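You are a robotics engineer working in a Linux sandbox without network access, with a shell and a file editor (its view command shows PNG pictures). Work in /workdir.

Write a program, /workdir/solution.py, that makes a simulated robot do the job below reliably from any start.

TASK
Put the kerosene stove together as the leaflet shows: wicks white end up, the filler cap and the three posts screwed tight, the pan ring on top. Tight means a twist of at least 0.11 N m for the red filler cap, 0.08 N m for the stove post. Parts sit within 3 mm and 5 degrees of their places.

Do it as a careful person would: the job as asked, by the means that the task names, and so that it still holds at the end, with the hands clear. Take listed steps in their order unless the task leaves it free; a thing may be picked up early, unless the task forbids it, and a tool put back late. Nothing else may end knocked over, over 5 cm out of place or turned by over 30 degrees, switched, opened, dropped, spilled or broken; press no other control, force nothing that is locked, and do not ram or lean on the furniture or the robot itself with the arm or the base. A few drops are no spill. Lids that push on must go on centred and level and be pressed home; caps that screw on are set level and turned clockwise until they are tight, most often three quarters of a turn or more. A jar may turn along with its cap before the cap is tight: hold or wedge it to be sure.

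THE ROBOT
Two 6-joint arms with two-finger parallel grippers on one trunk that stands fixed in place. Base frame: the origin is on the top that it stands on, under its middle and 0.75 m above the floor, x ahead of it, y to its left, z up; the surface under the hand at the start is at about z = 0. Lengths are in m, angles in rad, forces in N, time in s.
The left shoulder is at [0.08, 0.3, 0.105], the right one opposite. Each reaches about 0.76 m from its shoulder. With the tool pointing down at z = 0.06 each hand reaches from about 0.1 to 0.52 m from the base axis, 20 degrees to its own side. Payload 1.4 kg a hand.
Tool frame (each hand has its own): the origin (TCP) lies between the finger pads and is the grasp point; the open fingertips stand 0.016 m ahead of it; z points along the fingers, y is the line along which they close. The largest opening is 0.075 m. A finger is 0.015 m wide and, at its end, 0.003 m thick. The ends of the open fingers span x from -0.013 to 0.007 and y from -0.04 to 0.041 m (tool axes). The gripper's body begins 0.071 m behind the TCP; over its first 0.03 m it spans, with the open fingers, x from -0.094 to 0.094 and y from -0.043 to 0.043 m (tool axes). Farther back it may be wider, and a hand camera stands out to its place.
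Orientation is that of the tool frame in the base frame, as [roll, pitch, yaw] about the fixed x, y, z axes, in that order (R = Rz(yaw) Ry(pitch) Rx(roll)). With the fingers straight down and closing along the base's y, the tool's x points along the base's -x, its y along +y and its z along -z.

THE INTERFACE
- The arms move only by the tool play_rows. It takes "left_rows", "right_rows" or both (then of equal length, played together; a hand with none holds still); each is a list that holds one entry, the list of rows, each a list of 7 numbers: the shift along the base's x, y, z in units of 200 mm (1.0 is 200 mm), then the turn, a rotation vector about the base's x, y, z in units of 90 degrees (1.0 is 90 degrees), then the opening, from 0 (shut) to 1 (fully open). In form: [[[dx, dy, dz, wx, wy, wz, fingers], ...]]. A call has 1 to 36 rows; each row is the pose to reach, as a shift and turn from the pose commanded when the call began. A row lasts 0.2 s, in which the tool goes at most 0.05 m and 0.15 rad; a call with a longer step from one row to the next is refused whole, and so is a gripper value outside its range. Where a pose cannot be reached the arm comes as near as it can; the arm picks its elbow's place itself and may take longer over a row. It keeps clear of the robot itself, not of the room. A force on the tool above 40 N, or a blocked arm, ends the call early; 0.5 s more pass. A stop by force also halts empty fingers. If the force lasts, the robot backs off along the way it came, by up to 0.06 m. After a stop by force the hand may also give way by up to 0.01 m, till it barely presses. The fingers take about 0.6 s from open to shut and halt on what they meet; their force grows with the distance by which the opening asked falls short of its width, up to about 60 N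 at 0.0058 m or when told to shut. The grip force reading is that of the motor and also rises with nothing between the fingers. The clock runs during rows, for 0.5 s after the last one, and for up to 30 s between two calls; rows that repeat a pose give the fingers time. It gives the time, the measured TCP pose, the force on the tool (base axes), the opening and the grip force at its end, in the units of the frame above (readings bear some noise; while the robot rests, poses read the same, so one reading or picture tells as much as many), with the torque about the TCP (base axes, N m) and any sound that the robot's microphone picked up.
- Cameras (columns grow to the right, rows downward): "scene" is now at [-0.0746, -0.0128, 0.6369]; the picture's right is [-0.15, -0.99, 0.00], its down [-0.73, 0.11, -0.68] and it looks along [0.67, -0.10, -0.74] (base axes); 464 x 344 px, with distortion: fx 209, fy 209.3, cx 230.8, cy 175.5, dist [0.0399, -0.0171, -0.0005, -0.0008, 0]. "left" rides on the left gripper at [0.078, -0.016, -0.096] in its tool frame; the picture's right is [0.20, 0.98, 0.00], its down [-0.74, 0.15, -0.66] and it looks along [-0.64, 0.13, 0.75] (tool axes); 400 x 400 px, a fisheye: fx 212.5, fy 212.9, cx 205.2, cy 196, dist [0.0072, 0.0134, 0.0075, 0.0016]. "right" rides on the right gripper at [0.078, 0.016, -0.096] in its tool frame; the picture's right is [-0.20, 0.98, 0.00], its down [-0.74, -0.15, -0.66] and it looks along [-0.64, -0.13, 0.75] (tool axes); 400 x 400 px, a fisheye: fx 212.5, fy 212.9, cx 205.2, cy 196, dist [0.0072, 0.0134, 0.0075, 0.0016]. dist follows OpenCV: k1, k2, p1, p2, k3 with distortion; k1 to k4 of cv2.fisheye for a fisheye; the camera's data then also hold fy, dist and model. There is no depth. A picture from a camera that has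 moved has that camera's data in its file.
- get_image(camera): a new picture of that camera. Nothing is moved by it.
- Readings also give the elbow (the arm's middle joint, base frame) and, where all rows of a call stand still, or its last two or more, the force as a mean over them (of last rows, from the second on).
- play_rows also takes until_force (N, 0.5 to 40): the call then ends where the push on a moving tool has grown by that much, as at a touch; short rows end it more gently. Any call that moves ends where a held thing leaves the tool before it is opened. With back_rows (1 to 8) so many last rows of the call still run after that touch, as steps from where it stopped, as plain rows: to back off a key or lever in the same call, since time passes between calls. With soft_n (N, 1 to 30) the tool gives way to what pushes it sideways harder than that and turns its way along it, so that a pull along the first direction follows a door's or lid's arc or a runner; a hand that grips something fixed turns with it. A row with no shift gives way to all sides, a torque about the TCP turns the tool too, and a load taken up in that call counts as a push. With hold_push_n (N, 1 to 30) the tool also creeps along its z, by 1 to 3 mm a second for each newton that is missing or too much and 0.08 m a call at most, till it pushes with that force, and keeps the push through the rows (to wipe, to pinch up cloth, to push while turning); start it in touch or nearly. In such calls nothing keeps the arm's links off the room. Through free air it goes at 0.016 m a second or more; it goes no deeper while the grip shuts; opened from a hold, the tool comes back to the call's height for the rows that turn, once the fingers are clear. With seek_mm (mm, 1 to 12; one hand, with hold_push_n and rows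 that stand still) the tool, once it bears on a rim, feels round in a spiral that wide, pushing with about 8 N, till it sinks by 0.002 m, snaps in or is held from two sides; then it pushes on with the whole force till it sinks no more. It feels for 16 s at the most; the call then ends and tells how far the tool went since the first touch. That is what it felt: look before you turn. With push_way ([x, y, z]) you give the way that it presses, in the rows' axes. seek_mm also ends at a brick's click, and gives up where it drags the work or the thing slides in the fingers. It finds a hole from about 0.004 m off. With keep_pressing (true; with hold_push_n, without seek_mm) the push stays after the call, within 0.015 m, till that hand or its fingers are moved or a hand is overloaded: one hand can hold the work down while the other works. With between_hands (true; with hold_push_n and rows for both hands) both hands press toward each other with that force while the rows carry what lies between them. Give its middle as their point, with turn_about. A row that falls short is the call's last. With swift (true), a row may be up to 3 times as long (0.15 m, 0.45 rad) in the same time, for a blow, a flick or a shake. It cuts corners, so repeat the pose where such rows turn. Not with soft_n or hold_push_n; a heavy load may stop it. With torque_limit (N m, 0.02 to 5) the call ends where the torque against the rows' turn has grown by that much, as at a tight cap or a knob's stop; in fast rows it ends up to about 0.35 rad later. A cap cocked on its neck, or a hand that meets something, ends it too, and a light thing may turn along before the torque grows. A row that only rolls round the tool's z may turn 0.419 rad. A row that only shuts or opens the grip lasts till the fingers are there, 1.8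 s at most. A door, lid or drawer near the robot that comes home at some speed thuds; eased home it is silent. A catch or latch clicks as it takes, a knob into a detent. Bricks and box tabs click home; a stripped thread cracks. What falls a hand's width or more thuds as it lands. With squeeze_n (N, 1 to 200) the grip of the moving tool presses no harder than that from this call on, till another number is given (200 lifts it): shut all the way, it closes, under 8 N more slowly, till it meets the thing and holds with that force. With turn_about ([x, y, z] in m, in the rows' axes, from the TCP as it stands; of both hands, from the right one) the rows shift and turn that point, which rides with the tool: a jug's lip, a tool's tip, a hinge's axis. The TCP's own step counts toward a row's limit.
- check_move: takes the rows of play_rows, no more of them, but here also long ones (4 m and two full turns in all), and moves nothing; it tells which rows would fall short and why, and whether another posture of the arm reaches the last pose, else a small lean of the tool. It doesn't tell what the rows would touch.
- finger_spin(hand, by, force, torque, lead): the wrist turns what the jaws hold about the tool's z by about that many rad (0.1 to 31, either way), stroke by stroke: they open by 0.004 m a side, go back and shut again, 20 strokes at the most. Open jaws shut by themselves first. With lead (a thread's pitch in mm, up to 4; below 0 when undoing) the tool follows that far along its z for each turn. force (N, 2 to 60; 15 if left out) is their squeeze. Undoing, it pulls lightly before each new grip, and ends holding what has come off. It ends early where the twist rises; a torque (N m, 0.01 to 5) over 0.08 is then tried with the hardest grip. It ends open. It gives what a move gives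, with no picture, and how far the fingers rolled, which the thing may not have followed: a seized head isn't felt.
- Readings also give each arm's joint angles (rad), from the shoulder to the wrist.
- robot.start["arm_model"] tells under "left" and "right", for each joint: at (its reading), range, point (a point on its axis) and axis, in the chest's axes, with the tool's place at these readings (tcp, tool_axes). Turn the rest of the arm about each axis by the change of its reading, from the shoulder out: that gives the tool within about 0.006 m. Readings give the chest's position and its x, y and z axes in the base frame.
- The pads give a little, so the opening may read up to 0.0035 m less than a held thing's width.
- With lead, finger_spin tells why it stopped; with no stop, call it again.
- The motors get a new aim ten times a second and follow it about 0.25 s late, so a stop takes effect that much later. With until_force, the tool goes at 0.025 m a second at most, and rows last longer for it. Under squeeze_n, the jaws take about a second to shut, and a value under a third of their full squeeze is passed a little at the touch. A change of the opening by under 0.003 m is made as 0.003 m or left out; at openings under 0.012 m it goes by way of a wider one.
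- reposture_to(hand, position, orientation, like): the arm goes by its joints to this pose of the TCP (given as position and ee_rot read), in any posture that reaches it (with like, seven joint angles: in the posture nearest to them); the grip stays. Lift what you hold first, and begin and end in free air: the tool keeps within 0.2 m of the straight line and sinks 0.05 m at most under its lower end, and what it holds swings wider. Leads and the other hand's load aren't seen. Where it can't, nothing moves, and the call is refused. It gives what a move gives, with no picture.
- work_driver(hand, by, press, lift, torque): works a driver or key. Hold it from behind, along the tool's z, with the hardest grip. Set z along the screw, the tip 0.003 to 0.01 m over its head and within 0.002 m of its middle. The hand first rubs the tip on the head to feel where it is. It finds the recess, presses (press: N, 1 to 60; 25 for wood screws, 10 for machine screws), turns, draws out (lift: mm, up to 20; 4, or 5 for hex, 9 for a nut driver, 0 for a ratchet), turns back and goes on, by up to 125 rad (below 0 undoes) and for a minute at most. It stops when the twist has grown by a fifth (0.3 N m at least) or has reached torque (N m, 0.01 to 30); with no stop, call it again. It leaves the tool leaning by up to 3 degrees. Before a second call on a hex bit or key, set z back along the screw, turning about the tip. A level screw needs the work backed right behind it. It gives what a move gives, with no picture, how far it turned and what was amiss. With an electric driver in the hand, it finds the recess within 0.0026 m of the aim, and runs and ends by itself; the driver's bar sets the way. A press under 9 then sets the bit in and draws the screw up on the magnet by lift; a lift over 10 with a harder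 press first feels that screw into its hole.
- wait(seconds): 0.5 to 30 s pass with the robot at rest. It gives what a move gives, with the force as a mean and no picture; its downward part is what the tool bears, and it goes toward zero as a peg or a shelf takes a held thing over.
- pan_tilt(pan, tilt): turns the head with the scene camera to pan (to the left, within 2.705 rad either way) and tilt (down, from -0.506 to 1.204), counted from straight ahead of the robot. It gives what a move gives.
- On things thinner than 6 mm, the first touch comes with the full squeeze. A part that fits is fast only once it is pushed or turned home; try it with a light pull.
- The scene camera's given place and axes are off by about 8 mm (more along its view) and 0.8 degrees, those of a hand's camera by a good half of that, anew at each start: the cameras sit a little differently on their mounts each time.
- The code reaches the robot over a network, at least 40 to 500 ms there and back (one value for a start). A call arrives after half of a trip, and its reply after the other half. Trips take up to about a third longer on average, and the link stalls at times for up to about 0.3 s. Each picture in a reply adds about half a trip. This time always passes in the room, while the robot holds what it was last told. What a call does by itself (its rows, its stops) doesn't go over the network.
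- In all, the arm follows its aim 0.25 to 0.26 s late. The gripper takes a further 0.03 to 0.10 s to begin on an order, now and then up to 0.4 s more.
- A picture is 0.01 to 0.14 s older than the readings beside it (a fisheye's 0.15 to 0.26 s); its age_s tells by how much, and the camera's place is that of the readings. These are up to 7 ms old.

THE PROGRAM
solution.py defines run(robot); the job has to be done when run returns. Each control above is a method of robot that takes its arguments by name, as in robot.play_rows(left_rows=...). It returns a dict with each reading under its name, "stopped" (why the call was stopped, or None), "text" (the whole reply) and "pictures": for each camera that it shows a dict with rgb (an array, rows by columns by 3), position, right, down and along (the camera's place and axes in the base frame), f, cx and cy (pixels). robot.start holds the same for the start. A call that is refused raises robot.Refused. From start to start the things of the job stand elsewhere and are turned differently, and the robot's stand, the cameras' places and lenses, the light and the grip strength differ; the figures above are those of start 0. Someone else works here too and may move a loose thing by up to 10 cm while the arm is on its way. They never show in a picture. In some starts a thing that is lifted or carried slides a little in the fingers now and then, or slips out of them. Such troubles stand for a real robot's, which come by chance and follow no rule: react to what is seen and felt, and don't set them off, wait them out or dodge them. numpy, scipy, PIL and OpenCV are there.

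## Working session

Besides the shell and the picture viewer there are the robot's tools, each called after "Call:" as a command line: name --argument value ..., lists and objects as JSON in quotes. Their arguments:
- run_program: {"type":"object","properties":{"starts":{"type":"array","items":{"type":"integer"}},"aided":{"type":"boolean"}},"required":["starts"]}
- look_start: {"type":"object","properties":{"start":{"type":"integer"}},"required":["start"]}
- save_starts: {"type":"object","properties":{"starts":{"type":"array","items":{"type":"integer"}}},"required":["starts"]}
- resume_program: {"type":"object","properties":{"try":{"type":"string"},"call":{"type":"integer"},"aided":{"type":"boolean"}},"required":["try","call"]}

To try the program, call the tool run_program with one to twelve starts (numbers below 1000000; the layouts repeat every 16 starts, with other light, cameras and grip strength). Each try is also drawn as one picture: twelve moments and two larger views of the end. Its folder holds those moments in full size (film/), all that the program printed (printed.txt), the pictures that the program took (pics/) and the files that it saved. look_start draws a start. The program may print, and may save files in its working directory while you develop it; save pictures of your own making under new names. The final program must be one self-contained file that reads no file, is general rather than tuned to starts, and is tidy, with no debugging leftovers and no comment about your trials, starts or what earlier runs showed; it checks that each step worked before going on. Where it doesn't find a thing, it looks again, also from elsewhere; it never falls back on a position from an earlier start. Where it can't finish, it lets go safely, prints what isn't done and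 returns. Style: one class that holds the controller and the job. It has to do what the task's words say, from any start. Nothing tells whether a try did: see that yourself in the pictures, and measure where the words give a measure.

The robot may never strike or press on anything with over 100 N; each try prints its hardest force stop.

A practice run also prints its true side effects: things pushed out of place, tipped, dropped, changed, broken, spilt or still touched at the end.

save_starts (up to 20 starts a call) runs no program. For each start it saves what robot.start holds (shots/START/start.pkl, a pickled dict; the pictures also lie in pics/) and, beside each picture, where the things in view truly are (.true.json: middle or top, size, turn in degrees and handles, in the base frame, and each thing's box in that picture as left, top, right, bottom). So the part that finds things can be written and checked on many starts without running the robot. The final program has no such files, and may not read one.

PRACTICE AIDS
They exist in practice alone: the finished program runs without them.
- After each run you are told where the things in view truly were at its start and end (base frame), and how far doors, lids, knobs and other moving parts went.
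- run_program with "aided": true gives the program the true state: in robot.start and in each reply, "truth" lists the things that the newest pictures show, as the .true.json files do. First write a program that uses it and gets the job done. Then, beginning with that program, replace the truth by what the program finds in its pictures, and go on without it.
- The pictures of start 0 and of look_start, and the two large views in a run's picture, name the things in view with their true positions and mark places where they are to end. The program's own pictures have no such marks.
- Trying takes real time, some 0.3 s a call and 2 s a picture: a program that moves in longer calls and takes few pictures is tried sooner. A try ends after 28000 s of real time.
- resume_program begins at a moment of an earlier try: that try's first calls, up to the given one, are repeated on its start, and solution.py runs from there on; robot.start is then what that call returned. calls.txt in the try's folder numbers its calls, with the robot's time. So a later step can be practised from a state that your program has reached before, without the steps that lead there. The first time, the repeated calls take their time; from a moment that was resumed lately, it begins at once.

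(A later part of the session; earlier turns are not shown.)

```bash
cd /workdir && ls && ls src dev runs && wc -l src/*.py dev/*.py && cat build.sh
```

```text
build.sh
dev
old
pics
runs
shots
solution.py
src
start0
tmp
dev:
base.py
cam.py
e1.py
e2.py
e3.py
e4.py
e5.py
edge.py
ex2.py
fake.py
g1.py
g10.py
g2.py
g3.py
g4.py
g5.py
g6.py
g7.py
g8.py
g9.py
harness.py
kin.py
lib.py
mont.py
v.py
w.py
x1.py
x2.py
zoom.py

runs:
002_start1
003_start1
004_start2
004_start3
004_start5
005_start2
006_start2
007_start2

src:
a_geom.py
b_shapes.py
c_fit.py
d_arm.py
e_find.py
f_parts.py
g_move.py
h_look.py
i_hand.py
   151 src/a_geom.py
    77 src/b_shapes.py
   150 src/c_fit.py
   124 src/d_arm.py
    59 src/e_find.py
    29 src/f_parts.py
   146 src/g_move.py
    90 src/h_look.py
    75 src/i_hand.py
    37 dev/base.py
    44 dev/cam.py
    22 dev/e1.py
    45 dev/e2.py
    24 dev/e3.py
    18 dev/e4.py
    22 dev/e5.py
    28 dev/edge.py
    42 dev/ex2.py
    13 dev/fake.py
    43 dev/g1.py
    24 dev/g10.py
    45 dev/g2.py
    50 dev/g3.py
    33 dev/g4.py
    47 dev/g5.py
    12 dev/g6.py
     4 dev/g7.py
    39 dev/g8.py
    25 dev/g9.py
    62 dev/harness.py
    41 dev/kin.py
    10 dev/lib.py
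    16 dev/mont.py
    18 dev/v.py
    20 dev/w.py
    19 dev/x1.py
    35 dev/x2.py
    11 dev/zoom.py
  1750 total
#!/bin/sh
# build.sh [experiment file]: joins src/ into solution.py, with the dev harness if an experiment is named
cd /workdir
if [ -n "$1" ]; then cat src/[a-z]_*.py dev/harness.py "$1" > solution.py; else cat src/[a-z]_*.py > solution.py; fi
python3 -m py_compile solution.py && rm -rf __pycache__
```

```bash
cd /workdir && cat src/a_*.py src/b_*.py src/c_*.py
```

```text
"""Assembles the kerosene stove in the leaflet's order, guided by outlines matched in the cameras' pictures."""
from types import SimpleNamespace as Data

import cv2
import numpy as np
from scipy.optimize import least_squares
from scipy.spatial.distance import cdist
from scipy.spatial.transform import Rotation

DEG = np.pi / 180
UP = np.array([0.0, 0.0, 1.0])
AXES = np.eye(6)


# Poses are 4 x 4 matrices. A move is a shift followed by a rotation vector, both in the base's axes.

def unit(v):
    return v / (np.linalg.norm(v, axis=-1, keepdims=True) + 1e-12)


def polar(radius, angle, z=0.0):
    return np.stack(np.broadcast_arrays(radius * np.cos(angle), radius * np.sin(angle), z), -1)


def turn(rotvec):
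    rotvec = np.array(rotvec, float)
    return Rotation.from_rotvec(rotvec.reshape(-1, 3)).as_matrix().reshape(rotvec.shape + (3,))


def make_pose(place=(0, 0, 0), rot=np.eye(3)):
    pose = np.zeros(np.broadcast_shapes(np.shape(place)[:-1], np.shape(rot)[:-2]) + (4, 4))
    pose[..., :3, :3], pose[..., :3, 3], pose[..., 3, 3] = rot, place, 1
    return pose


def yawed(angle, place=(0, 0, 0)):
    return make_pose(place, turn(np.multiply.outer(angle, UP)))


def pointing(place, heading, pitch):
    """The tool's pose with the fingers pointing down and leaning by the pitch toward the heading."""
    return yawed(heading, place) @ make_pose(rot=turn(np.multiply.outer(np.pi - np.asarray(pitch), [0, 1, 0])))


def spot(pose):
    return pose[..., :3, 3]


def yaw_of(pose):
    return np.arctan2(pose[..., 1, 0], pose[..., 0, 0])


def inverse(pose):
    return np.linalg.inv(pose)


def placed(pose, points):
    return points @ np.swapaxes(pose[..., :3, :3], -1, -2) + (spot(pose) if pose.ndim == 2 else spot(pose)[..., None, :])


def within(pose, points):
    return (points - spot(pose)) @ pose[:3, :3]


def moved(pose, move):
    move = np.asarray(move, float)
    return make_pose(spot(pose) + move[..., :3], turn(move[..., 3:]) @ pose[..., :3, :3])


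def raised(pose, height):
    return moved(pose, np.multiply.outer(height, AXES[2]))


def move_between(start, end):
    rot = end[..., :3, :3] @ np.swapaxes(start[..., :3, :3], -1, -2)
    rotvec = Rotation.from_matrix(rot.reshape(-1, 3, 3)).as_rotvec().reshape(rot.shape[:-1])
    return np.concatenate([spot(end) - spot(start), rotvec], -1)


def grid(*axes):
    """All sums of steps along the given axes; each is (a move, half range, step)."""
    moves = np.zeros((1, 6))
    for way, span, step in axes:
        n = int(round(span / step))
        moves = (moves[:, None] + np.outer(np.arange(-n, n + 1) * step, way)).reshape(-1, 6)
    return moves


# Pictures

def camera_pose(picture):
    axes = np.array([picture["right"], picture["down"], picture["along"]], float).T
    return make_pose(picture["position"], Rotation.from_matrix(axes).as_matrix())


def make_view(picture):
    """A picture with its camera's pose, and the edge maps used to match outlines."""
    rgb = np.asarray(picture["rgb"], np.float32)
    view = Data(pose=camera_pose(picture), rgb=rgb, smooth=cv2.GaussianBlur(rgb, (0, 0), 0.6),
                focal=np.array([picture["f"], picture["fy"]]), centre=np.array([picture["cx"], picture["cy"]]),
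                dist=np.array(picture["dist"]), fisheye=picture["model"] == "fisheye")
    soft = np.sqrt(cv2.GaussianBlur(rgb, (0, 0), 0.8) + 8) * 20
    gx, gy = cv2.Sobel(soft, cv2.CV_32F, 1, 0) / 8, cv2.Sobel(soft, cv2.CV_32F, 0, 1) / 8
    xx, yy, xy = (gx * gx).sum(2), (gy * gy).sum(2), (gx * gy).sum(2)
    view.grain = np.dstack([xx - yy, 2 * xy]) / (xx + yy + 40)[..., None]
    view.free = np.zeros(rgb.shape[:2], np.uint8)
    view.free[3:-3, 3:-3] = 1
    if view.fisheye:
        v, u = np.indices(view.free.shape)
        view.free[np.hypot(u - view.centre[0], v - view.centre[1]) > 1.07 * view.focal[0]] = 0
    return view


def to_pixels(view, local):
    k = view.dist
    if view.fisheye:
        r = np.hypot(local[..., 0], local[..., 1]) + 1e-12
        t = np.minimum(np.arctan2(r, local[..., 2]), 1.7)
        s = t * t
        flat = local[..., :2] * (t * (1 + s * (k[0] + s * (k[1] + s * (k[2] + s * k[3])))) / r)[..., None]
    else:
        depth = np.maximum(local[..., 2], 0.45 * np.hypot(local[..., 0], local[..., 1]) + 1e-6)
        x, y = local[..., 0] / depth, local[..., 1] / depth
        s = x * x + y * y
        g = 1 + s * (k[0] + s * (k[1] + s * k[4]))
        flat = np.stack([x * g + 2 * k[2] * x * y + k[3] * (s + 2 * x * x),
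                         y * g + k[2] * (s + 2 * y * y) + 2 * k[3] * x * y], -1)
    return flat * view.focal + view.centre


def project(view, points):
    return to_pixels(view, within(view.pose, points))


def sample(image, pixels, how=cv2.INTER_LINEAR):
    flat = np.asarray(pixels, np.float32).reshape(-1, 2)
    padded = np.vstack([flat, np.zeros((1024 - len(flat) % 1024, 2), np.float32)]).reshape(-1, 1024, 2)
    values = cv2.remap(image, padded, None, how).reshape((-1,) + image.shape[2:])
    return values[:len(flat)].reshape(np.shape(pixels)[:-1] + image.shape[2:])


def in_sight(view, points):
    return sample(view.free, project(view, points), cv2.INTER_NEAREST) > 0


def cover(view, corners):
    """Marks what a convex piece of the robot hides in a picture."""
    local = within(view.pose, corners)
    local = local[unit(local)[:, 2] > 0.2]
    if len(local) > 2:
        cv2.fillConvexPoly(view.free, cv2.convexHull(np.round(to_pixels(view, local)).astype(np.int32)), 0)


# The parts. Each frame has its origin under the middle of the part and its z along the part's axis.

def drum(z0, z1, r0, r1=None, bore=(0, 0), at=(0, 0), edges="bts", solid=True):
    """An upright cone or tube; edges names those that show: bottom, top, sides, inner top (i), inner bottom (j)."""
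    return Data(x=at[0], y=at[1], z0=z0, z1=z1, r0=r0, r1=r1 or r0, bore0=bore[0], bore1=bore[1], edges=edges, solid=solid)


def shape(drums, lines=()):
    solids = [[d.x, d.y, d.z0, d.z1, min(d.r0, d.r1), max(d.bore0, d.bore1) or -1] for d in drums if d.solid]
    return Data(drums=drums, lines=lines, solids=np.array(solids).T,
                height=max(d.z1 for d in drums), radius=max(d.r0 for d in drums))


def fin_lines(angle):
    corners = [(0.045, 0.022), (0.104, 0.022), (0.104, 0.003)]
    side = polar(0.002, angle + np.pi / 2)
    return [(polar(a[0], angle, a[1]) + s * side, polar(b[0], angle, b[1]) + s * side)
            for a, b in zip(corners, corners[1:]) for s in (-1, 1)]


WICK_HOLES = polar(0.0365, np.arange(6) * 60 * DEG, 0.100)
STUDS = polar(0.090, np.arange(3) * 120 * DEG, 0.0636)
NECK = polar(0.097, np.pi, 0.072)
LEVER = -50 * DEG
FINS = np.array([60, 180, 300]) * DEG
HEXAGON = polar(0.00866, (30 + np.arange(7) * 60) * DEG)
SHAPES = {
    "tank": shape([drum(0, 0.056, 0.1183, edges="ts"), drum(0.056, 0.061, 0.085, edges=""),
                   drum(0.061, 0.097, 0.043, edges=""), drum(0.097, 0.100, 0.068, edges="t"),
                   drum(0.100, 0.107, 0.058, 0.056, bore=(0.0504, 0.0527), edges="btij"),
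                   drum(0.100, 0.109, 0.0245, 0.0215, edges="bt"),
                   drum(0.060, 0.072, 0.0116, bore=(0.0086, 0.0086), at=NECK, edges="tis")]
                  + [drum(0.099, 0.100, 0.0056, at=p, edges="t", solid=False) for p in WICK_HOLES]
                  + [drum(0.060, 0.0636, 0.010, at=p, edges="t") for p in STUDS]
                  + [drum(0.0636, 0.0765, 0.003, at=p, edges="ts") for p in STUDS]
                  + [drum(0.074, 0.088, 0.007, at=polar(r, LEVER), edges="") for r in (0.08, 0.093, 0.106, 0.118)]),
    "cap": shape([drum(0, 0.016, 0.015)]),
    "wick": shape([drum(0, 0.052, 0.005, edges="bs"), drum(0.052, 0.060, 0.0042, edges="ts")]),
    "narrow": shape([drum(0, 0.085, 0.028, bore=(0.0256, 0.0256), edges="btsi")]),
    "wide": shape([drum(0, 0.085, 0.0495, bore=(0.047, 0.047), edges="btsi")]),
    "shield": shape([drum(0, 0.094, 0.062, bore=(0.0595, 0.0595), edges="btsi")]),
    "spreader": shape([drum(0, 0.008, 0.024, edges=""), drum(0.008, 0.010, 0.031, edges="t"), drum(0.010, 0.025, 0.0065)]),
    "post": shape([drum(0, 0.140, 0.0075, edges=""), drum(0.140, 0.152, 0.0035, edges="s")],
                  [(corner, corner + 0.14 * UP) for corner in HEXAGON[:6]]
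                  + [(a + z * UP, b + z * UP) for a, b in zip(HEXAGON, HEXAGON[1:]) for z in (0, 0.14)]),
    "ring": shape([drum(0, 0.003, 0.104, bore=(0.075, 0.075), edges="ti")]
                  + [drum(0, 0.003, 0.0045, at=p, edges="t", solid=False) for p in STUDS],
                  [line for angle in FINS for line in fin_lines(angle)]),
    "rack": shape([drum(0, 0.049, 0.022, edges="")]),
}


def make_body(kind, pose):
    return Data(kind=kind, shape=SHAPES[kind], pose=pose)


def distance_to(bodies, points):
    """How far each point is from the nearest of the bodies; only distances under some 6 cm are exact."""
    least = np.full(len(points), 1.0)
    for body in bodies:
        local = within(body.pose, points)
        near = (np.hypot(local[:, 0], local[:, 1]) < body.shape.radius + 0.08) & (local[:, 2] < body.shape.height + 0.08)
        x, y, z0, z1, outer, bore = body.shape.solids[:, :, None]
        r, z = np.hypot(local[near, 0] - x, local[near, 1] - y), local[near, 2]
        a, b = np.maximum(r - outer, bore - r), np.maximum(z - z1, z0 - z)
        gap = np.hypot(np.maximum(a, 0), np.maximum(b, 0)) + np.minimum(np.maximum(a, b), 0)
        least[near] = np.minimum(least[near], gap.min(0))
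    return least


def skin(kind):
    """Points on a part's surface, each with a radius of nothing."""
    points = [polar(d.r0, np.linspace(0, 2 * np.pi, int(4 + d.r0 * 300), endpoint=False), z) for d in SHAPES[kind].drums
              if d.solid for z in np.linspace(d.z0, d.z1, int(2 + (d.z1 - d.z0) / 0.04))]
    return np.pad(np.vstack(points), ((0, 0), (0, 1)))


# Matching outlines to pictures

def outline(body, view, spacing):
    """Points and directions along the edges that a body could show to a camera."""
    eye = within(body.pose, spot(view.pose))
    points, ways = [np.zeros((0, 3))], [np.zeros((0, 3))]

    def steps(length, middle, least):
        n = int(np.clip(length * view.focal[0] / np.linalg.norm(eye - middle) / spacing, least, 90))
        return (np.arange(n) + 0.5) / n

    def line(a, b):
        share = steps(np.linalg.norm(b - a), (a + b) / 2, 1)
        points.append(a + np.outer(share, b - a))
        ways.append(np.tile(unit(b - a), (len(share), 1)))

    for d in body.shape.drums:
        for key, z, r in (("b", d.z0, d.r0), ("t", d.z1, d.r1), ("j", d.z0, d.bore0), ("i", d.z1, d.bore1)):
            if key in d.edges:
                angle = 2 * np.pi * steps(2 * np.pi * r, [d.x, d.y, z], 8)
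                points.append(polar(r, angle, z) + [d.x, d.y, 0])
                ways.append(polar(1, angle + np.pi / 2))
        reach = np.hypot(eye[0] - d.x, eye[1] - d.y)
        if "s" in d.edges and reach > 1.1 * d.r0:
            for side in (-1, 1):
                angle = np.arctan2(eye[1] - d.y, eye[0] - d.x) + side * np.arccos(d.r0 / reach)
                line(polar(d.r0, angle, d.z0) + [d.x, d.y, 0], polar(d.r1, angle, d.z1) + [d.x, d.y, 0])
    for a, b in body.shape.lines:
        line(a, b)
    return placed(body.pose, np.vstack(points)), np.vstack(ways) @ body.pose[:3, :3].T


def hidden(points, eye, bodies, slack=0.0004):
    """Which points lie behind one of the bodies, seen from the eye."""
    out = np.zeros(len(points), bool)
    for body in bodies:
        x, y, z0, z1, outer, bore = body.shape.solids[:, :, None]
        start = within(body.pose, points)
        way = within(body.pose, eye) - start
        rise = np.where(np.abs(way[:, 2]) < 1e-6, 1e-6, way[:, 2])
        a, b = (z0 + slack - start[:, 2]) / rise, (z1 - slack - start[:, 2]) / rise
        first, last = np.maximum(np.minimum(a, b), 0), np.minimum(np.maximum(a, b), 1)
        px, py = start[:, 0] - x, start[:, 1] - y
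        nearest = np.clip(-(px * way[:, 0] + py * way[:, 1]) / (way[:, 0] ** 2 + way[:, 1] ** 2 + 1e-12), first, last)
        radius = [np.hypot(px + t * way[:, 0], py + t * way[:, 1]) for t in (nearest, first, last)]
        out |= ((first < last) & (radius[0] < outer - slack) & (np.maximum(*radius[1:]) > bore + slack)).any(0)
    return out


def shown(body, view, world, spacing=4.0):
    """The part of a body's outline that no body hides."""
    points, ways = outline(body, view, spacing)
    keep = ~hidden(points, spot(view.pose), [body] + [other for other in world if other is not body])
    return points[keep], ways[keep]


def across(view, points, ways):
    pixels = project(view, points)
    along = unit(project(view, points + 1e-4 * ways) - pixels)
    return pixels, np.stack([-along[..., 1], along[..., 0]], -1)


def agreement(view, points, ways, changes, blur):
    """How well an outline lies on the picture's edges after each of the given changes of pose."""
    field = cv2.GaussianBlur(view.grain, (0, 0), blur) * view.free[..., None]
    total = np.zeros(len(changes))
    for i in range(0, len(changes) if len(points) else 0, 1000):
        part = changes[i:i + 1000]
        pixels, n = across(view, placed(part, points), ways @ part[:, :3, :3].transpose(0, 2, 1))
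        seen = sample(field, pixels)
        total[i:i + 1000] = (seen[..., 0] * (n[..., 0] ** 2 - n[..., 1] ** 2) + 2 * seen[..., 1] * n[..., 0] * n[..., 1]).sum(1)
    return total


def best_pose(body, poses, views, world, blur=1.0, spacing=4.0):
    """That of the trial poses in which the body agrees best with the views."""
    changes = poses @ inverse(body.pose)
    return poses[sum(agreement(view, *shown(body, view, world, spacing), changes, blur) for view in views).argmax()]


def best_camera(view, poses, bodies, world, blur=1.0, spacing=6.0):
    """That of the camera's trial poses from which the bodies agree best with its picture."""
    points, ways = map(np.vstack, zip(*[shown(body, view, world, spacing) for body in bodies]))
    return poses[agreement(view, points, ways, view.pose @ inverse(poses), blur).argmax()]


def nearest_edges(view, pixels, normals, reach):
    """How far along its normal each outline point is from an edge in the picture, and that edge's strength."""
    steps = np.arange(-reach - 1, reach + 1.01, 0.25)
    side = np.c_[normals[:, 1], -normals[:, 0]]
    spots = pixels[:, None] + normals[:, None] * steps[:, None]
    profile = sum(sample(view.smooth, spots + k * side[:, None], cv2.INTER_CUBIC) for k in (-1.2, 0, 1.2)) / 3
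    slope = np.linalg.norm(profile[:, 4:] - profile[:, :-4], axis=2)
    steps = steps[3:-3]
    peak = (slope[:, 1:-1] >= slope[:, :-2]) & (slope[:, 1:-1] > slope[:, 2:])
    best = (np.sqrt(slope[:, 1:-1]) * peak * np.exp(-(steps / reach) ** 2)).argmax(1)
    row = np.arange(len(pixels))
    a, b, c = slope[row, best], slope[row, best + 1], slope[row, best + 2]
    offset = steps[best] + 0.125 * np.clip((a - c) / np.minimum(a - 2 * b + c, -1e-6), -1, 1)
    return offset, b * peak[row, best]


def spread(shift=0.0, lean=0.0, rise=None, yaw=None):
    """The covariance of a move."""
    return np.diag([shift, shift, shift if rise is None else rise, lean, lean, lean if yaw is None else yaw]) ** 2 + 1e-12 * AXES


def fit(views, bodies, spreads, world, reaches=(4, 3, 2.5, 2, 1.5, 1.5)):
    """Moves cameras and bodies together, each within its spread, until the outlines lie on the pictures' edges.

    Each is left with the covariance of its pose (doubt) and the counts of its visible and matched outline points.
    """
    things = views + bodies
    stiffness = np.zeros((6 * len(things),) * 2)
    for i, covariance in enumerate(spreads):
        stiffness[6 * i:6 * i + 6, 6 * i:6 * i + 6] = np.linalg.inv(covariance)
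    total = np.zeros(len(stiffness))
    for reach in reaches:
        slopes, gaps, weights = [np.zeros((0, len(things), 6))], [[]], [[]]
        for v, view in enumerate(views):
            for b, body in enumerate(bodies):
                points, ways = shown(body, view, world)
                keep = in_sight(view, points)
                points = points[keep]
                pixels, normals = across(view, points, ways[keep])
                gap, strength = nearest_edges(view, pixels, normals, reach)
                pull = np.stack([((project(view, points + 1e-5 * e) - pixels) * normals).sum(1) for e in np.eye(3)], 1) / 1e-5
                slope = np.zeros((len(points), len(things), 6))
                slope[:, v] = -np.c_[pull, np.cross(points - spot(view.pose), pull)]
                slope[:, len(views) + b] = np.c_[pull, np.cross(points - spot(body.pose), pull)]
                slopes.append(slope)
                gaps.append(gap)
                weights.append(np.clip((strength - 3) / 10, 0, 1))
        slopes, gaps, weights = np.vstack(slopes).reshape(-1, len(total)), np.concatenate(gaps), np.concatenate(weights)
        step = np.zeros_like(total)
        for k in range(6):
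            trust = weights / (1 + ((gaps - slopes @ step) / (reach * (0.6 if k < 2 else 0.3))) ** 2) / 0.6 ** 2
            normal = (slopes.T * trust) @ slopes + stiffness
            step = np.linalg.solve(normal, (slopes.T * trust) @ gaps - stiffness @ total)
        total += step
        for thing, move in zip(things, step.reshape(-1, 6)):
            thing.pose = moved(thing.pose, move)
    good = (np.abs(gaps - slopes @ step) < 0.8) & (weights > 0.2)
    doubt = np.linalg.inv(normal)
    for i, thing in enumerate(things):
        own = slice(6 * i, 6 * i + 6)
        mine = slopes[:, own].any(1)
        thing.doubt, thing.visible, thing.matched = doubt[own, own], mine.sum(), good[mine].sum()
```

```bash
cd /workdir && cat src/d_*.py src/e_*.py src/f_*.py src/g_*.py
```

```text
# The arms. Joint angles are always as read; true_chain() tells where they really put the arm.

FULL_GAP = 0.075
FRICTION = np.array([0.007, 0.020, 0.016, 0.015, 0.016, 0.017])
STICTION = np.array([0.010, 0.016, 0.016, 0.013, 0.008, 0.007])
KICK_SCATTER = np.array([0.004, 0.002, 0.002, 0.0015, 0.001, 0.001])
# An arm's errors: the joints' offsets, their sag for each metre of lever, the camera's seat and the base's seat.
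USUAL_ERRORS = np.array([[0] * 6, [0, 0.03, 0, 0.15, 0.1, 0], [0] * 6, [0] * 6])
ERROR_SPREAD = np.array([[0.04, 0.06, 0.08, 0.08, 0.05, 0.05], [0, 0.05, 0.05, 0.1, 0.1, 0],
                         [0.004] * 3 + [0.009] * 3, [0.02, 0.02, 0.01, 0.008, 0.008, 0]])
# A finger's cross-sections in the tool frame: z, x of the front and back edges, y of the inner and outer faces.
FINGER = np.array([[0.016, 0.004, -0.007, 0, 0.003], [0.008, 0.004, -0.014, 0, 0.004], [0, 0.004, -0.022, 0, 0.0055],
                   [-0.011, 0.004, -0.033, 0, 0.008], [-0.022, 0.004, -0.045, 0.001, 0.012],
                   [-0.035, 0.004, -0.06, 0.002, 0.018], [-0.048, 0.004, -0.07, 0.003, 0.025],
                   [-0.06, 0.004, -0.075, 0.004, 0.028]])
# The rest of the left hand as balls (x, y, z, radius); the right one is its mirror image.
PALM = np.array([[x, y, -0.076, 0.018] for x in (-0.01, -0.04, -0.068) for y in (-0.03, 0, 0.03)]
                + [[-0.045, 0, z, 0.033] for z in (-0.105, -0.135, -0.17)]
                + [[x, -0.01, -0.122, 0.013] for x in (0, 0.025, 0.05)] + [[0.083, -0.016, -0.11, 0.021]])


def read_pose(reply, hand):
    return make_pose(reply[hand + "_position"], Rotation.from_euler("xyz", reply[hand + "_ee_rot"]).as_matrix())


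def make_arm(start, hand):
    model = {key: np.array(value, float) for key, value in start["arm_model"][hand].items()}
    chest = make_pose(start["chest position"], np.array(start["chest axes"]).T)
    used = np.linalg.norm(model["axis"], axis=1) > 0.5
    arm = Data(hand=hand, side=1 if hand == "left" else -1, rest=model["at"][used], limits=model["range"][used].T,
               pivots=placed(chest, model["point"][used]), axes=unit(model["axis"][used]) @ chest[:3, :3].T,
               tool=chest @ make_pose(model["tcp"], Rotation.from_matrix(model["tool_axes"].T).as_matrix()),
               mount=inverse(read_pose(start, hand)) @ camera_pose(start["pictures"][hand]),
               errors=USUAL_ERRORS, sightings=[], droop=np.zeros(6),
               stiction=np.array([STICTION] * 2), gap=start[hand + "_finger_gap"], held=None, grip=None)
    screws = np.zeros((6, 4, 4))
    screws[:, :3, :3] = np.cross(np.eye(3), arm.axes[:, None])
    screws[:, :3, 3] = np.cross(arm.pivots, arm.axes)
    arm.screws = screws
    arm.q = arm.aim = joints_for(arm, read_pose(start, hand), arm.rest, as_read=True)[0]
    arm.opening = min(arm.gap, FULL_GAP)
    return arm


def chain(arm, q):
    """The tool's pose, the joints' pivots and the joints' axes for any stack of joint angles."""
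    angle = (q - arm.rest)[..., None, None]
    steps = np.eye(4) + np.sin(angle) * arm.screws + (1 - np.cos(angle)) * (arm.screws @ arm.screws)
    for j in range(1, 6):
        steps[..., j, :, :] = steps[..., j - 1, :, :] @ steps[..., j, :, :]
    rots = steps[..., :3, :3]
    return steps[..., 5, :, :] @ arm.tool, (rots @ arm.pivots[..., None])[..., 0] + spot(steps), (rots @ arm.axes[..., None])[..., 0]


def true_chain(arm, q):
    pose, pivots, axes = chain(arm, q)
    weight = 0.4 * spot(pose) + 0.6 * pivots[..., 5, :]
    pose, pivots, axes = chain(arm, q + arm.errors[0] - arm.errors[1] * np.cross(axes, weight[..., None, :] - pivots)[..., 2])
    base = moved(make_pose(arm.pivots[0]), arm.errors[3]) @ make_pose(-arm.pivots[0])
    return base @ pose, placed(base, pivots), axes @ base[:3, :3].T


def tool_pose(arm, q=None):
    return true_chain(arm, arm.q if q is None else q)[0]


def eye_pose(arm, q=None):
    return tool_pose(arm, q) @ moved(arm.mount, arm.errors[2])


def jacobian(point, pivots, axes):
    return np.swapaxes(np.concatenate([np.cross(axes, point[..., None, :] - pivots), axes], -1), -1, -2)


def joints_for(arm, poses, seed=None, as_read=False):
    """The joint angles for a stack of tool poses, and how far they stay from the joints' limits (negative: out of reach)."""
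    q = np.broadcast_to(arm.rest if seed is None else seed, poses.shape[:-2] + (6,)).copy()
    if seed is None:
        wrist = placed(poses, np.array([[-0.045, 0, -0.17]]))[..., 0, :] - arm.pivots[0]
        q[..., 0] = np.arctan2(wrist[..., 1], wrist[..., 0]) * arm.axes[0, 2]
    for _ in range(25):
        now, pivots, axes = (chain if as_read else true_chain)(arm, q)
        miss, slope = move_between(now, poses), jacobian(spot(now), pivots, axes)
        if np.abs(miss).max() < 1e-5:
            break
        back = np.swapaxes(slope, -1, -2)
        step = (back @ np.linalg.solve(slope @ back + 1e-4 * AXES, miss[..., None]))[..., 0]
        q += step / np.maximum(1, np.abs(step).max(-1, keepdims=True) / 0.4)
    margin = np.minimum(q - arm.limits[0], arm.limits[1] - q).min(-1)
    return q, np.where(np.abs(miss).max(-1) < 5e-4, margin, -1.0)


def finger_points(gap, side):
    """Balls (x, y, z, radius) that stand for one finger, in the tool frame."""
    return np.array([[x, side * (gap / 2 + (inner + outer) / 2), z, (outer - inner) / 2]
                     for z, front, back, inner, outer in FINGER for half in [min(outer - inner, front - back) / 2]
                     for x in np.linspace(front - half, back + half, int(2 + (front - back) / 0.018))])


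def hand_balls(arm, gap):
    return np.vstack([finger_points(gap, -1), finger_points(gap, 1), PALM * [1, arm.side, 1, 1]])


def arm_balls(arm, q, local):
    """The middles and radii of the given balls that ride on the tool, and of balls along the forearm and wrist."""
    pose, pivots, _ = true_chain(arm, q)
    forearm = [pivots[..., 2, :] + share * (pivots[..., 3, :] - pivots[..., 2, :]) for share in (0, 0.33, 0.67, 1)]
    links = np.stack(forearm + [pivots[..., 4, :]], -2)
    return np.concatenate([placed(pose, local[:, :3]), links], -2), np.r_[local[:, 3], [0.05] * 5]


def hand_pieces(arm):
    """The corners of convex pieces that enclose the hand, in the base frame."""
    pose, margin = tool_pose(arm), 0.002
    for side in (-1, 1):
        corners = np.array([[[x, side * (arm.gap / 2 + y), z + margin] for x in (front + margin, back - margin)
                             for y in (inner - margin, outer + margin)] for z, front, back, inner, outer in FINGER])
        for a, b in zip(corners, corners[1:]):
            yield placed(pose, np.vstack([a, b]))
    ball = unit(grid(*[(axis, 1, 1) for axis in AXES[:3]])[:, :3])
    for middle, radius in zip(*arm_balls(arm, arm.q, PALM[:-4] * [1, arm.side, 1, 1])):
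        yield middle + 1.25 * radius * ball


# Finding things

BOARD_LEVEL = 0.009


def board_grid(step):
    """Places on the work top within reach of the arms."""
    return grid((AXES[0], 0.27, step), (AXES[1], 0.52, step))[:, :3] + [0.37, 0, 0]


def find_tank(view):
    """The tank as the scene camera shows it: a green ring round a burner that isn't green."""
    red, green, blue = cv2.GaussianBlur(view.rgb, (0, 0), 1).transpose(2, 0, 1)
    paint = np.clip((green - 1.05 * red) / (green + 10) * 5, 0, 1) * (green > 0.85 * blue)
    places = board_grid(0.006) + BOARD_LEVEL * UP
    ring = np.linspace(0, 2 * np.pi, 24, endpoint=False)
    top, burner, beside = [sample(paint, project(view, places[:, None] + polar(r, ring, z))).mean(1)
                           for r, z in ((0.102, 0.058), (0.045, 0.1), (0.15, 0.03))]
    score = top - burner - beside
    if score.max() < 0.2:
        return None
    tank = make_body("tank", make_pose(places[score.argmax()]))
    tank.pose = best_pose(tank, moved(tank.pose, grid((AXES[0], 0.016, 0.002), (AXES[1], 0.016, 0.002))), [view], [], 0.7, 2)
    tank.pose = best_yaw(tank, [view], np.pi, 2)
    fit([view], [tank], [spread(), spread(0.005, rise=0.005, yaw=0.05)], [], (2, 1.5, 1.5))
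    tank.pose[2, 3] = BOARD_LEVEL
    return tank


def best_yaw(body, views, span, spacing):
    trials = [make_body(body.kind, body.pose @ yawed(angle)) for angle in np.arange(-span, span, 2 * DEG)]
    scores = [sum(agreement(view, *shown(trial, view, [], spacing), np.eye(4)[None], 0.7)[0] for view in views) for trial in trials]
    return trials[np.argmax(scores)].pose


def register(view, tank, world, span):
    """Corrects a camera's pose, which may be off by the given angle, by the tank's outline; tells whether it could."""
    right, down = np.pad(view.pose[:3, :2].T, ((0, 0), (3, 0)))
    moves = grid((right, span, 0.5 * DEG), (down, span, 0.5 * DEG), (AXES[2], 0.1 * span, 0.01))
    view.pose = best_camera(view, moved(view.pose, moves), [tank], world, 1.2)
    fit([view], [tank], [spread(0.2 * span, 0.5 * span), spread()], world, (5, 4, 3, 3, 2))
    round_tank = tank.pose @ yawed(np.arange(-2 * span, 2 * span, 0.5 * DEG)) @ inverse(tank.pose)
    view.pose = best_camera(view, round_tank @ view.pose, [tank], world, 0.8, 3)
    fit([view], [tank], [spread(0.2 * span, 0.5 * span), spread()], world, (3, 2, 2, 1.5, 1.5))
    return view.matched > max(80, 0.5 * view.visible)


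def calibrate(arm):
    """Finds an arm's errors from its sightings, the joint angles at which its camera's pose is known."""
    q, poses, doubts = map(np.array, zip(*arm.sightings))
    scales = np.linalg.inv(np.linalg.cholesky(doubts + spread(0.0006, 0.002)))

    def misfit(x):
        arm.errors = USUAL_ERRORS + x.reshape(4, 6) * ERROR_SPREAD
        return np.r_[x, (scales @ move_between(eye_pose(arm, q), poses)[..., None]).ravel()]

    misfit(least_squares(misfit, np.zeros(24), loss="soft_l1", f_scale=2, ftol=1e-4).x)


# Where the hands look from at first: degrees aside of the tank, then the rest of StoveBuilder.posture's arguments.
LOOKOUTS = [(0, 0.27, 0.25, 27, 0, 0), (-14, 0.34, 0.27, 35, 30, 0), (0, 0.37, 0.21, 22, 0, -30),
            (14, 0.40, 0.26, 33, -25, 25), (38, 0.36, 0.22, 25, -35, 0), (45, 0.22, 0.20, 15, -20, 0)]
# The point between the fingertips that holds things, in the tool frame.
PINCH = np.array([-0.003, 0, 0.008])


def way_of_holding(height, width, opening, pitches, seat, entry, wall=0.0, over=0.0, squeeze=30):
    """How a part is held and where it goes.

    It is pinched at a height, on its axis or on its wall. Its seat is that far above the board. It meets its guide at
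    the entry's height above the seat, and has to come from at least as far over the seat as is given.
    """
    return Data(height=height, width=width, opening=opening, pitches=np.array(pitches) * DEG, seat=seat, entry=entry,
                wall=wall, over=max(over, entry + 0.02), squeeze=squeeze)


HOLDS = {
    "cap": way_of_holding(0.011, 0.030, 0.044, (5, 12, 20, 28), 0.062, 0.010),
    "wick": way_of_holding(0.046, 0.010, 0.024, (20, 25, 30), 0.070, 0.030),
    "narrow": way_of_holding(0.072, 0.056, 0.073, (25, 30, 35), 0.100, 0.009, over=0.05),
    "wide": way_of_holding(0.076, 0.0025, 0.022, (36, 40, 45), 0.100, 0.007, wall=0.0483, over=0.1),
    "spreader": way_of_holding(0.021, 0.013, 0.030, (25, 30, 35), 0.177, 0.008),
    "post": way_of_holding(0.118, 0.015, 0.036, (30, 36, 42), 0.0636, 0.013),
    "shield": way_of_holding(0.087, 0.0025, 0.022, (42, 46, 50), 0.100, 0.007, wall=0.0608, over=0.125),
    "ring": way_of_holding(0.013, 0.004, 0.024, (30, 35, 40), 0.2036, 0.012),
}


class StoveBuilder:
    """Drives both arms and does the job. Steps raise RuntimeError when they can't go on."""

    def __init__(self, robot):
        self.robot = robot
        self.arms = [make_arm(robot.start, hand) for hand in ("left", "right")]
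        self.chance = np.random.default_rng(0)
        self.tank = None
        self.loose = []
        self.fitted = []

    # Moving the arms

    def other(self, arm):
        return self.arms[arm is self.arms[0]]

    def play(self, arm, aims, **options):
        """Sends joint aims as rows and takes over the readings; tells whether all rows ran."""
        for i in range(0, len(aims), 36):
            moves = move_between(chain(arm, arm.aim)[0], chain(arm, aims[i:i + 36])[0]) / np.repeat([0.2, np.pi / 2], 3)
            rows = np.c_[moves, np.full(len(moves), arm.opening / FULL_GAP)]
            reply = self.robot.play_rows(**{arm.hand + "_rows": [rows.tolist()]}, **options)
            for each in self.arms:
                each.q = joints_for(each, read_pose(reply, each.hand), each.q, as_read=True)[0]
                each.gap = reply[each.hand + "_finger_gap"]
            if reply["stopped"]:
                arm.aim = arm.q
                return False
            arm.aim = aims[i:i + 36][-1]
        return True

    def follow(self, arm, path, pace=1.0):
        """Moves along a dense path of joint angles, easing in and out and leading each joint by its friction."""
        steps = move_between(chain(arm, path[:-1])[0], chain(arm, path[1:])[0])
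        effort = np.maximum(np.linalg.norm(steps[:, :3], axis=1) / 0.025, np.linalg.norm(steps[:, 3:], axis=1) / 0.075)
        reached = np.r_[0, np.cumsum(effort + 1e-9)]
        share = np.linspace(0, 1, int(3 + 1.5 * reached[-1] / pace))
        path = np.stack([np.interp(share ** 2 * (3 - 2 * share) * reached[-1], reached, angle) for angle in path.T], 1)
        speed = np.diff(path, axis=0)
        way = np.tanh(speed / (0.1 * np.abs(speed).max(1, keepdims=True) + 1e-9))
        aims = np.vstack([path[1:] + FRICTION * way, [path[-1] + FRICTION * way[-1]] * 2, path[-1]]) + arm.droop
        aims = np.vstack([(arm.aim + aims[0]) / 2, aims])
        if not self.play(arm, aims):
            return False
        slid = (np.abs(way[-2:].mean(0)) > 0.9) & (np.abs(path[-1] - path[0]) > 0.04)
        arm.droop += 0.4 * slid * np.clip(path[-1] - arm.q, -0.04, 0.04)
        return True

    def trace(self, arm, poses, pace=1.0):
        path, margin = joints_for(arm, poses, arm.q)
        if margin.min() < 0:
            raise RuntimeError(f"the {arm.hand} hand can't reach its goal")
        return self.follow(arm, path, pace)

    def glide(self, arm, goal, pace=0.5):
        """Moves the tool in a straight line."""
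        now = tool_pose(arm)
        return self.trace(arm, moved(now, np.outer(np.linspace(0, 1, 12), move_between(now, goal))), pace)

    def settle(self, arm, goal, point, tolerance):
        """Brings a point of the tool to its goal by short kicks that break single joints loose; returns what is left."""
        weight = np.r_[1, 1, 0.3, 0.025, 0.025, 0.01]
        choices = np.array(list(np.ndindex((2,) * 6)))[1:]
        for kicks in range(13):
            now, pivots, axes = true_chain(arm, arm.q)
            miss = weight * move_between(now @ make_pose(point), goal @ make_pose(point))
            if np.linalg.norm(miss) < tolerance or kicks == 12:
                return np.linalg.norm(miss)
            slopes = weight[:, None] * jacobian(placed(now, point), pivots, axes) * choices[:, None]
            back = slopes.transpose(0, 2, 1)
            steps = np.linalg.solve(back @ slopes + 0.015 ** 2 * AXES, back @ miss[:, None])[..., 0]
            left = miss - (slopes @ steps[..., None])[..., 0]
            risk = (left ** 2).sum(1) + ((slopes * (KICK_SCATTER + 0.3 * np.abs(steps[:, None]))) ** 2).sum((1, 2))
            step = steps[risk.argmin()] * choices[risk.argmin()]
            way, before = np.sign(step), arm.q
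            side = ((way > 0) * 1, np.arange(6))
            kick = way * (FRICTION + arm.stiction[side]) + step + np.clip(step, -0.008, 0.008)
            if not self.play(arm, before + arm.droop + np.array([kick, step])):
                return np.inf
            short = np.clip(way * (step - (arm.q - before)), -0.005, 0.005)
            arm.stiction[side] = np.clip(arm.stiction[side] + np.where(way * (arm.q - before) < 0.0007, 0.002 * way ** 2 + short, short), 0, 0.04)

    def set_fingers(self, arm, opening, **options):
        arm.opening = min(opening, FULL_GAP)
        self.play(arm, np.array([arm.aim] * 2), **options)

    # Keeping clear

    def world(self):
        return [self.tank] + self.fitted + self.loose

    def balls(self, arm, gap):
        """Balls that stand for the hand and for what it holds, in the tool frame."""
        local = hand_balls(arm, gap)
        if arm.held:
            points = skin(arm.held.kind)
            local = np.vstack([local, np.c_[placed(arm.grip, points[:, :3]), points[:, 3]]])
        return local

    def room(self, arm, q, local, ignore=None):
        """For a stack of joint angles, the distance from the arm to the nearest thing or to the other arm."""
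        middles, radii = arm_balls(arm, q, local)
        points, other = middles.reshape(-1, 3), self.other(arm)
        far_middles, far_radii = arm_balls(other, other.q, self.balls(other, other.gap))
        gaps = np.min([distance_to([body for body in self.world() if body is not ignore], points),
                       points[:, 2] - BOARD_LEVEL + 0.02 * (ignore is not None),
                       (cdist(points, far_middles[::2]) - far_radii[::2]).min(1) - 0.02], 0)
        return (gaps.reshape(middles.shape[:-1]) - radii).min(-1)

    def travel(self, arm, goal):
        """Goes to a tool pose along a curve that is bent until it keeps clear of everything."""
        end, margin = joints_for(arm, goal)
        if margin < 0:
            raise RuntimeError(f"the {arm.hand} hand can't reach its goal")
        local = self.balls(arm, max(arm.gap, arm.opening))
        t = np.linspace(0, 1, 25)[:, None]
        line = arm.q + t * (end - arm.q)
        swell = np.c_[3 * t * (1 - t) ** 2, 3 * t ** 2 * (1 - t)]
        wanted = np.minimum(0.03, np.interp(t[:, 0], [0, 0.5, 1], np.insert(self.room(arm, line[[0, -1]], local), 1, 0.06)))
        bulges, width = np.zeros((1, 2, 6)), np.array([0.5, 0.5, 0.6, 0.5, 0.2, 0.2])
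        for attempt in range(12):
            paths = line + swell @ bulges
            lack = np.maximum(wanted - self.room(arm, paths, local), 0)
            beyond = np.maximum(np.maximum(arm.limits[0] - paths, paths - arm.limits[1]), 0).sum((1, 2))
            best = (1e4 * (lack ** 2).sum(1) + 100 * beyond + 0.2 * (bulges ** 2).sum((1, 2))).argmin()
            if lack[best].max() < 0.004 + 0.001 * attempt and beyond[best] == 0:
                break
            bulges = bulges[best] + self.chance.normal(size=(30, 2, 6)) * width * np.linspace(0, 1, 30)[:, None, None]
        else:
            raise RuntimeError(f"the {arm.hand} hand finds no clear way")
        if not self.follow(arm, paths[best]):
            raise RuntimeError(f"the {arm.hand} hand was stopped on its way")

    def bearing(self, arm, place):
        way = place - arm.pivots[0]
        return np.arctan2(way[..., 1], way[..., 0])

    def posture(self, arm, heading, reach, height, pitch, swing=0.0, roll=0.0):
        """A tool pose given round the arm's base; the last three angles are in degrees, mirrored for the right arm."""
        place = arm.pivots[0] * [1, 1, 0] + polar(reach, heading, height)
        return pointing(place, heading + arm.side * swing * DEG, pitch * DEG) @ yawed(arm.side * roll * DEG)

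    def park(self, arm):
        self.travel(arm, self.posture(arm, 0.0, 0.26, 0.25, 30))
```

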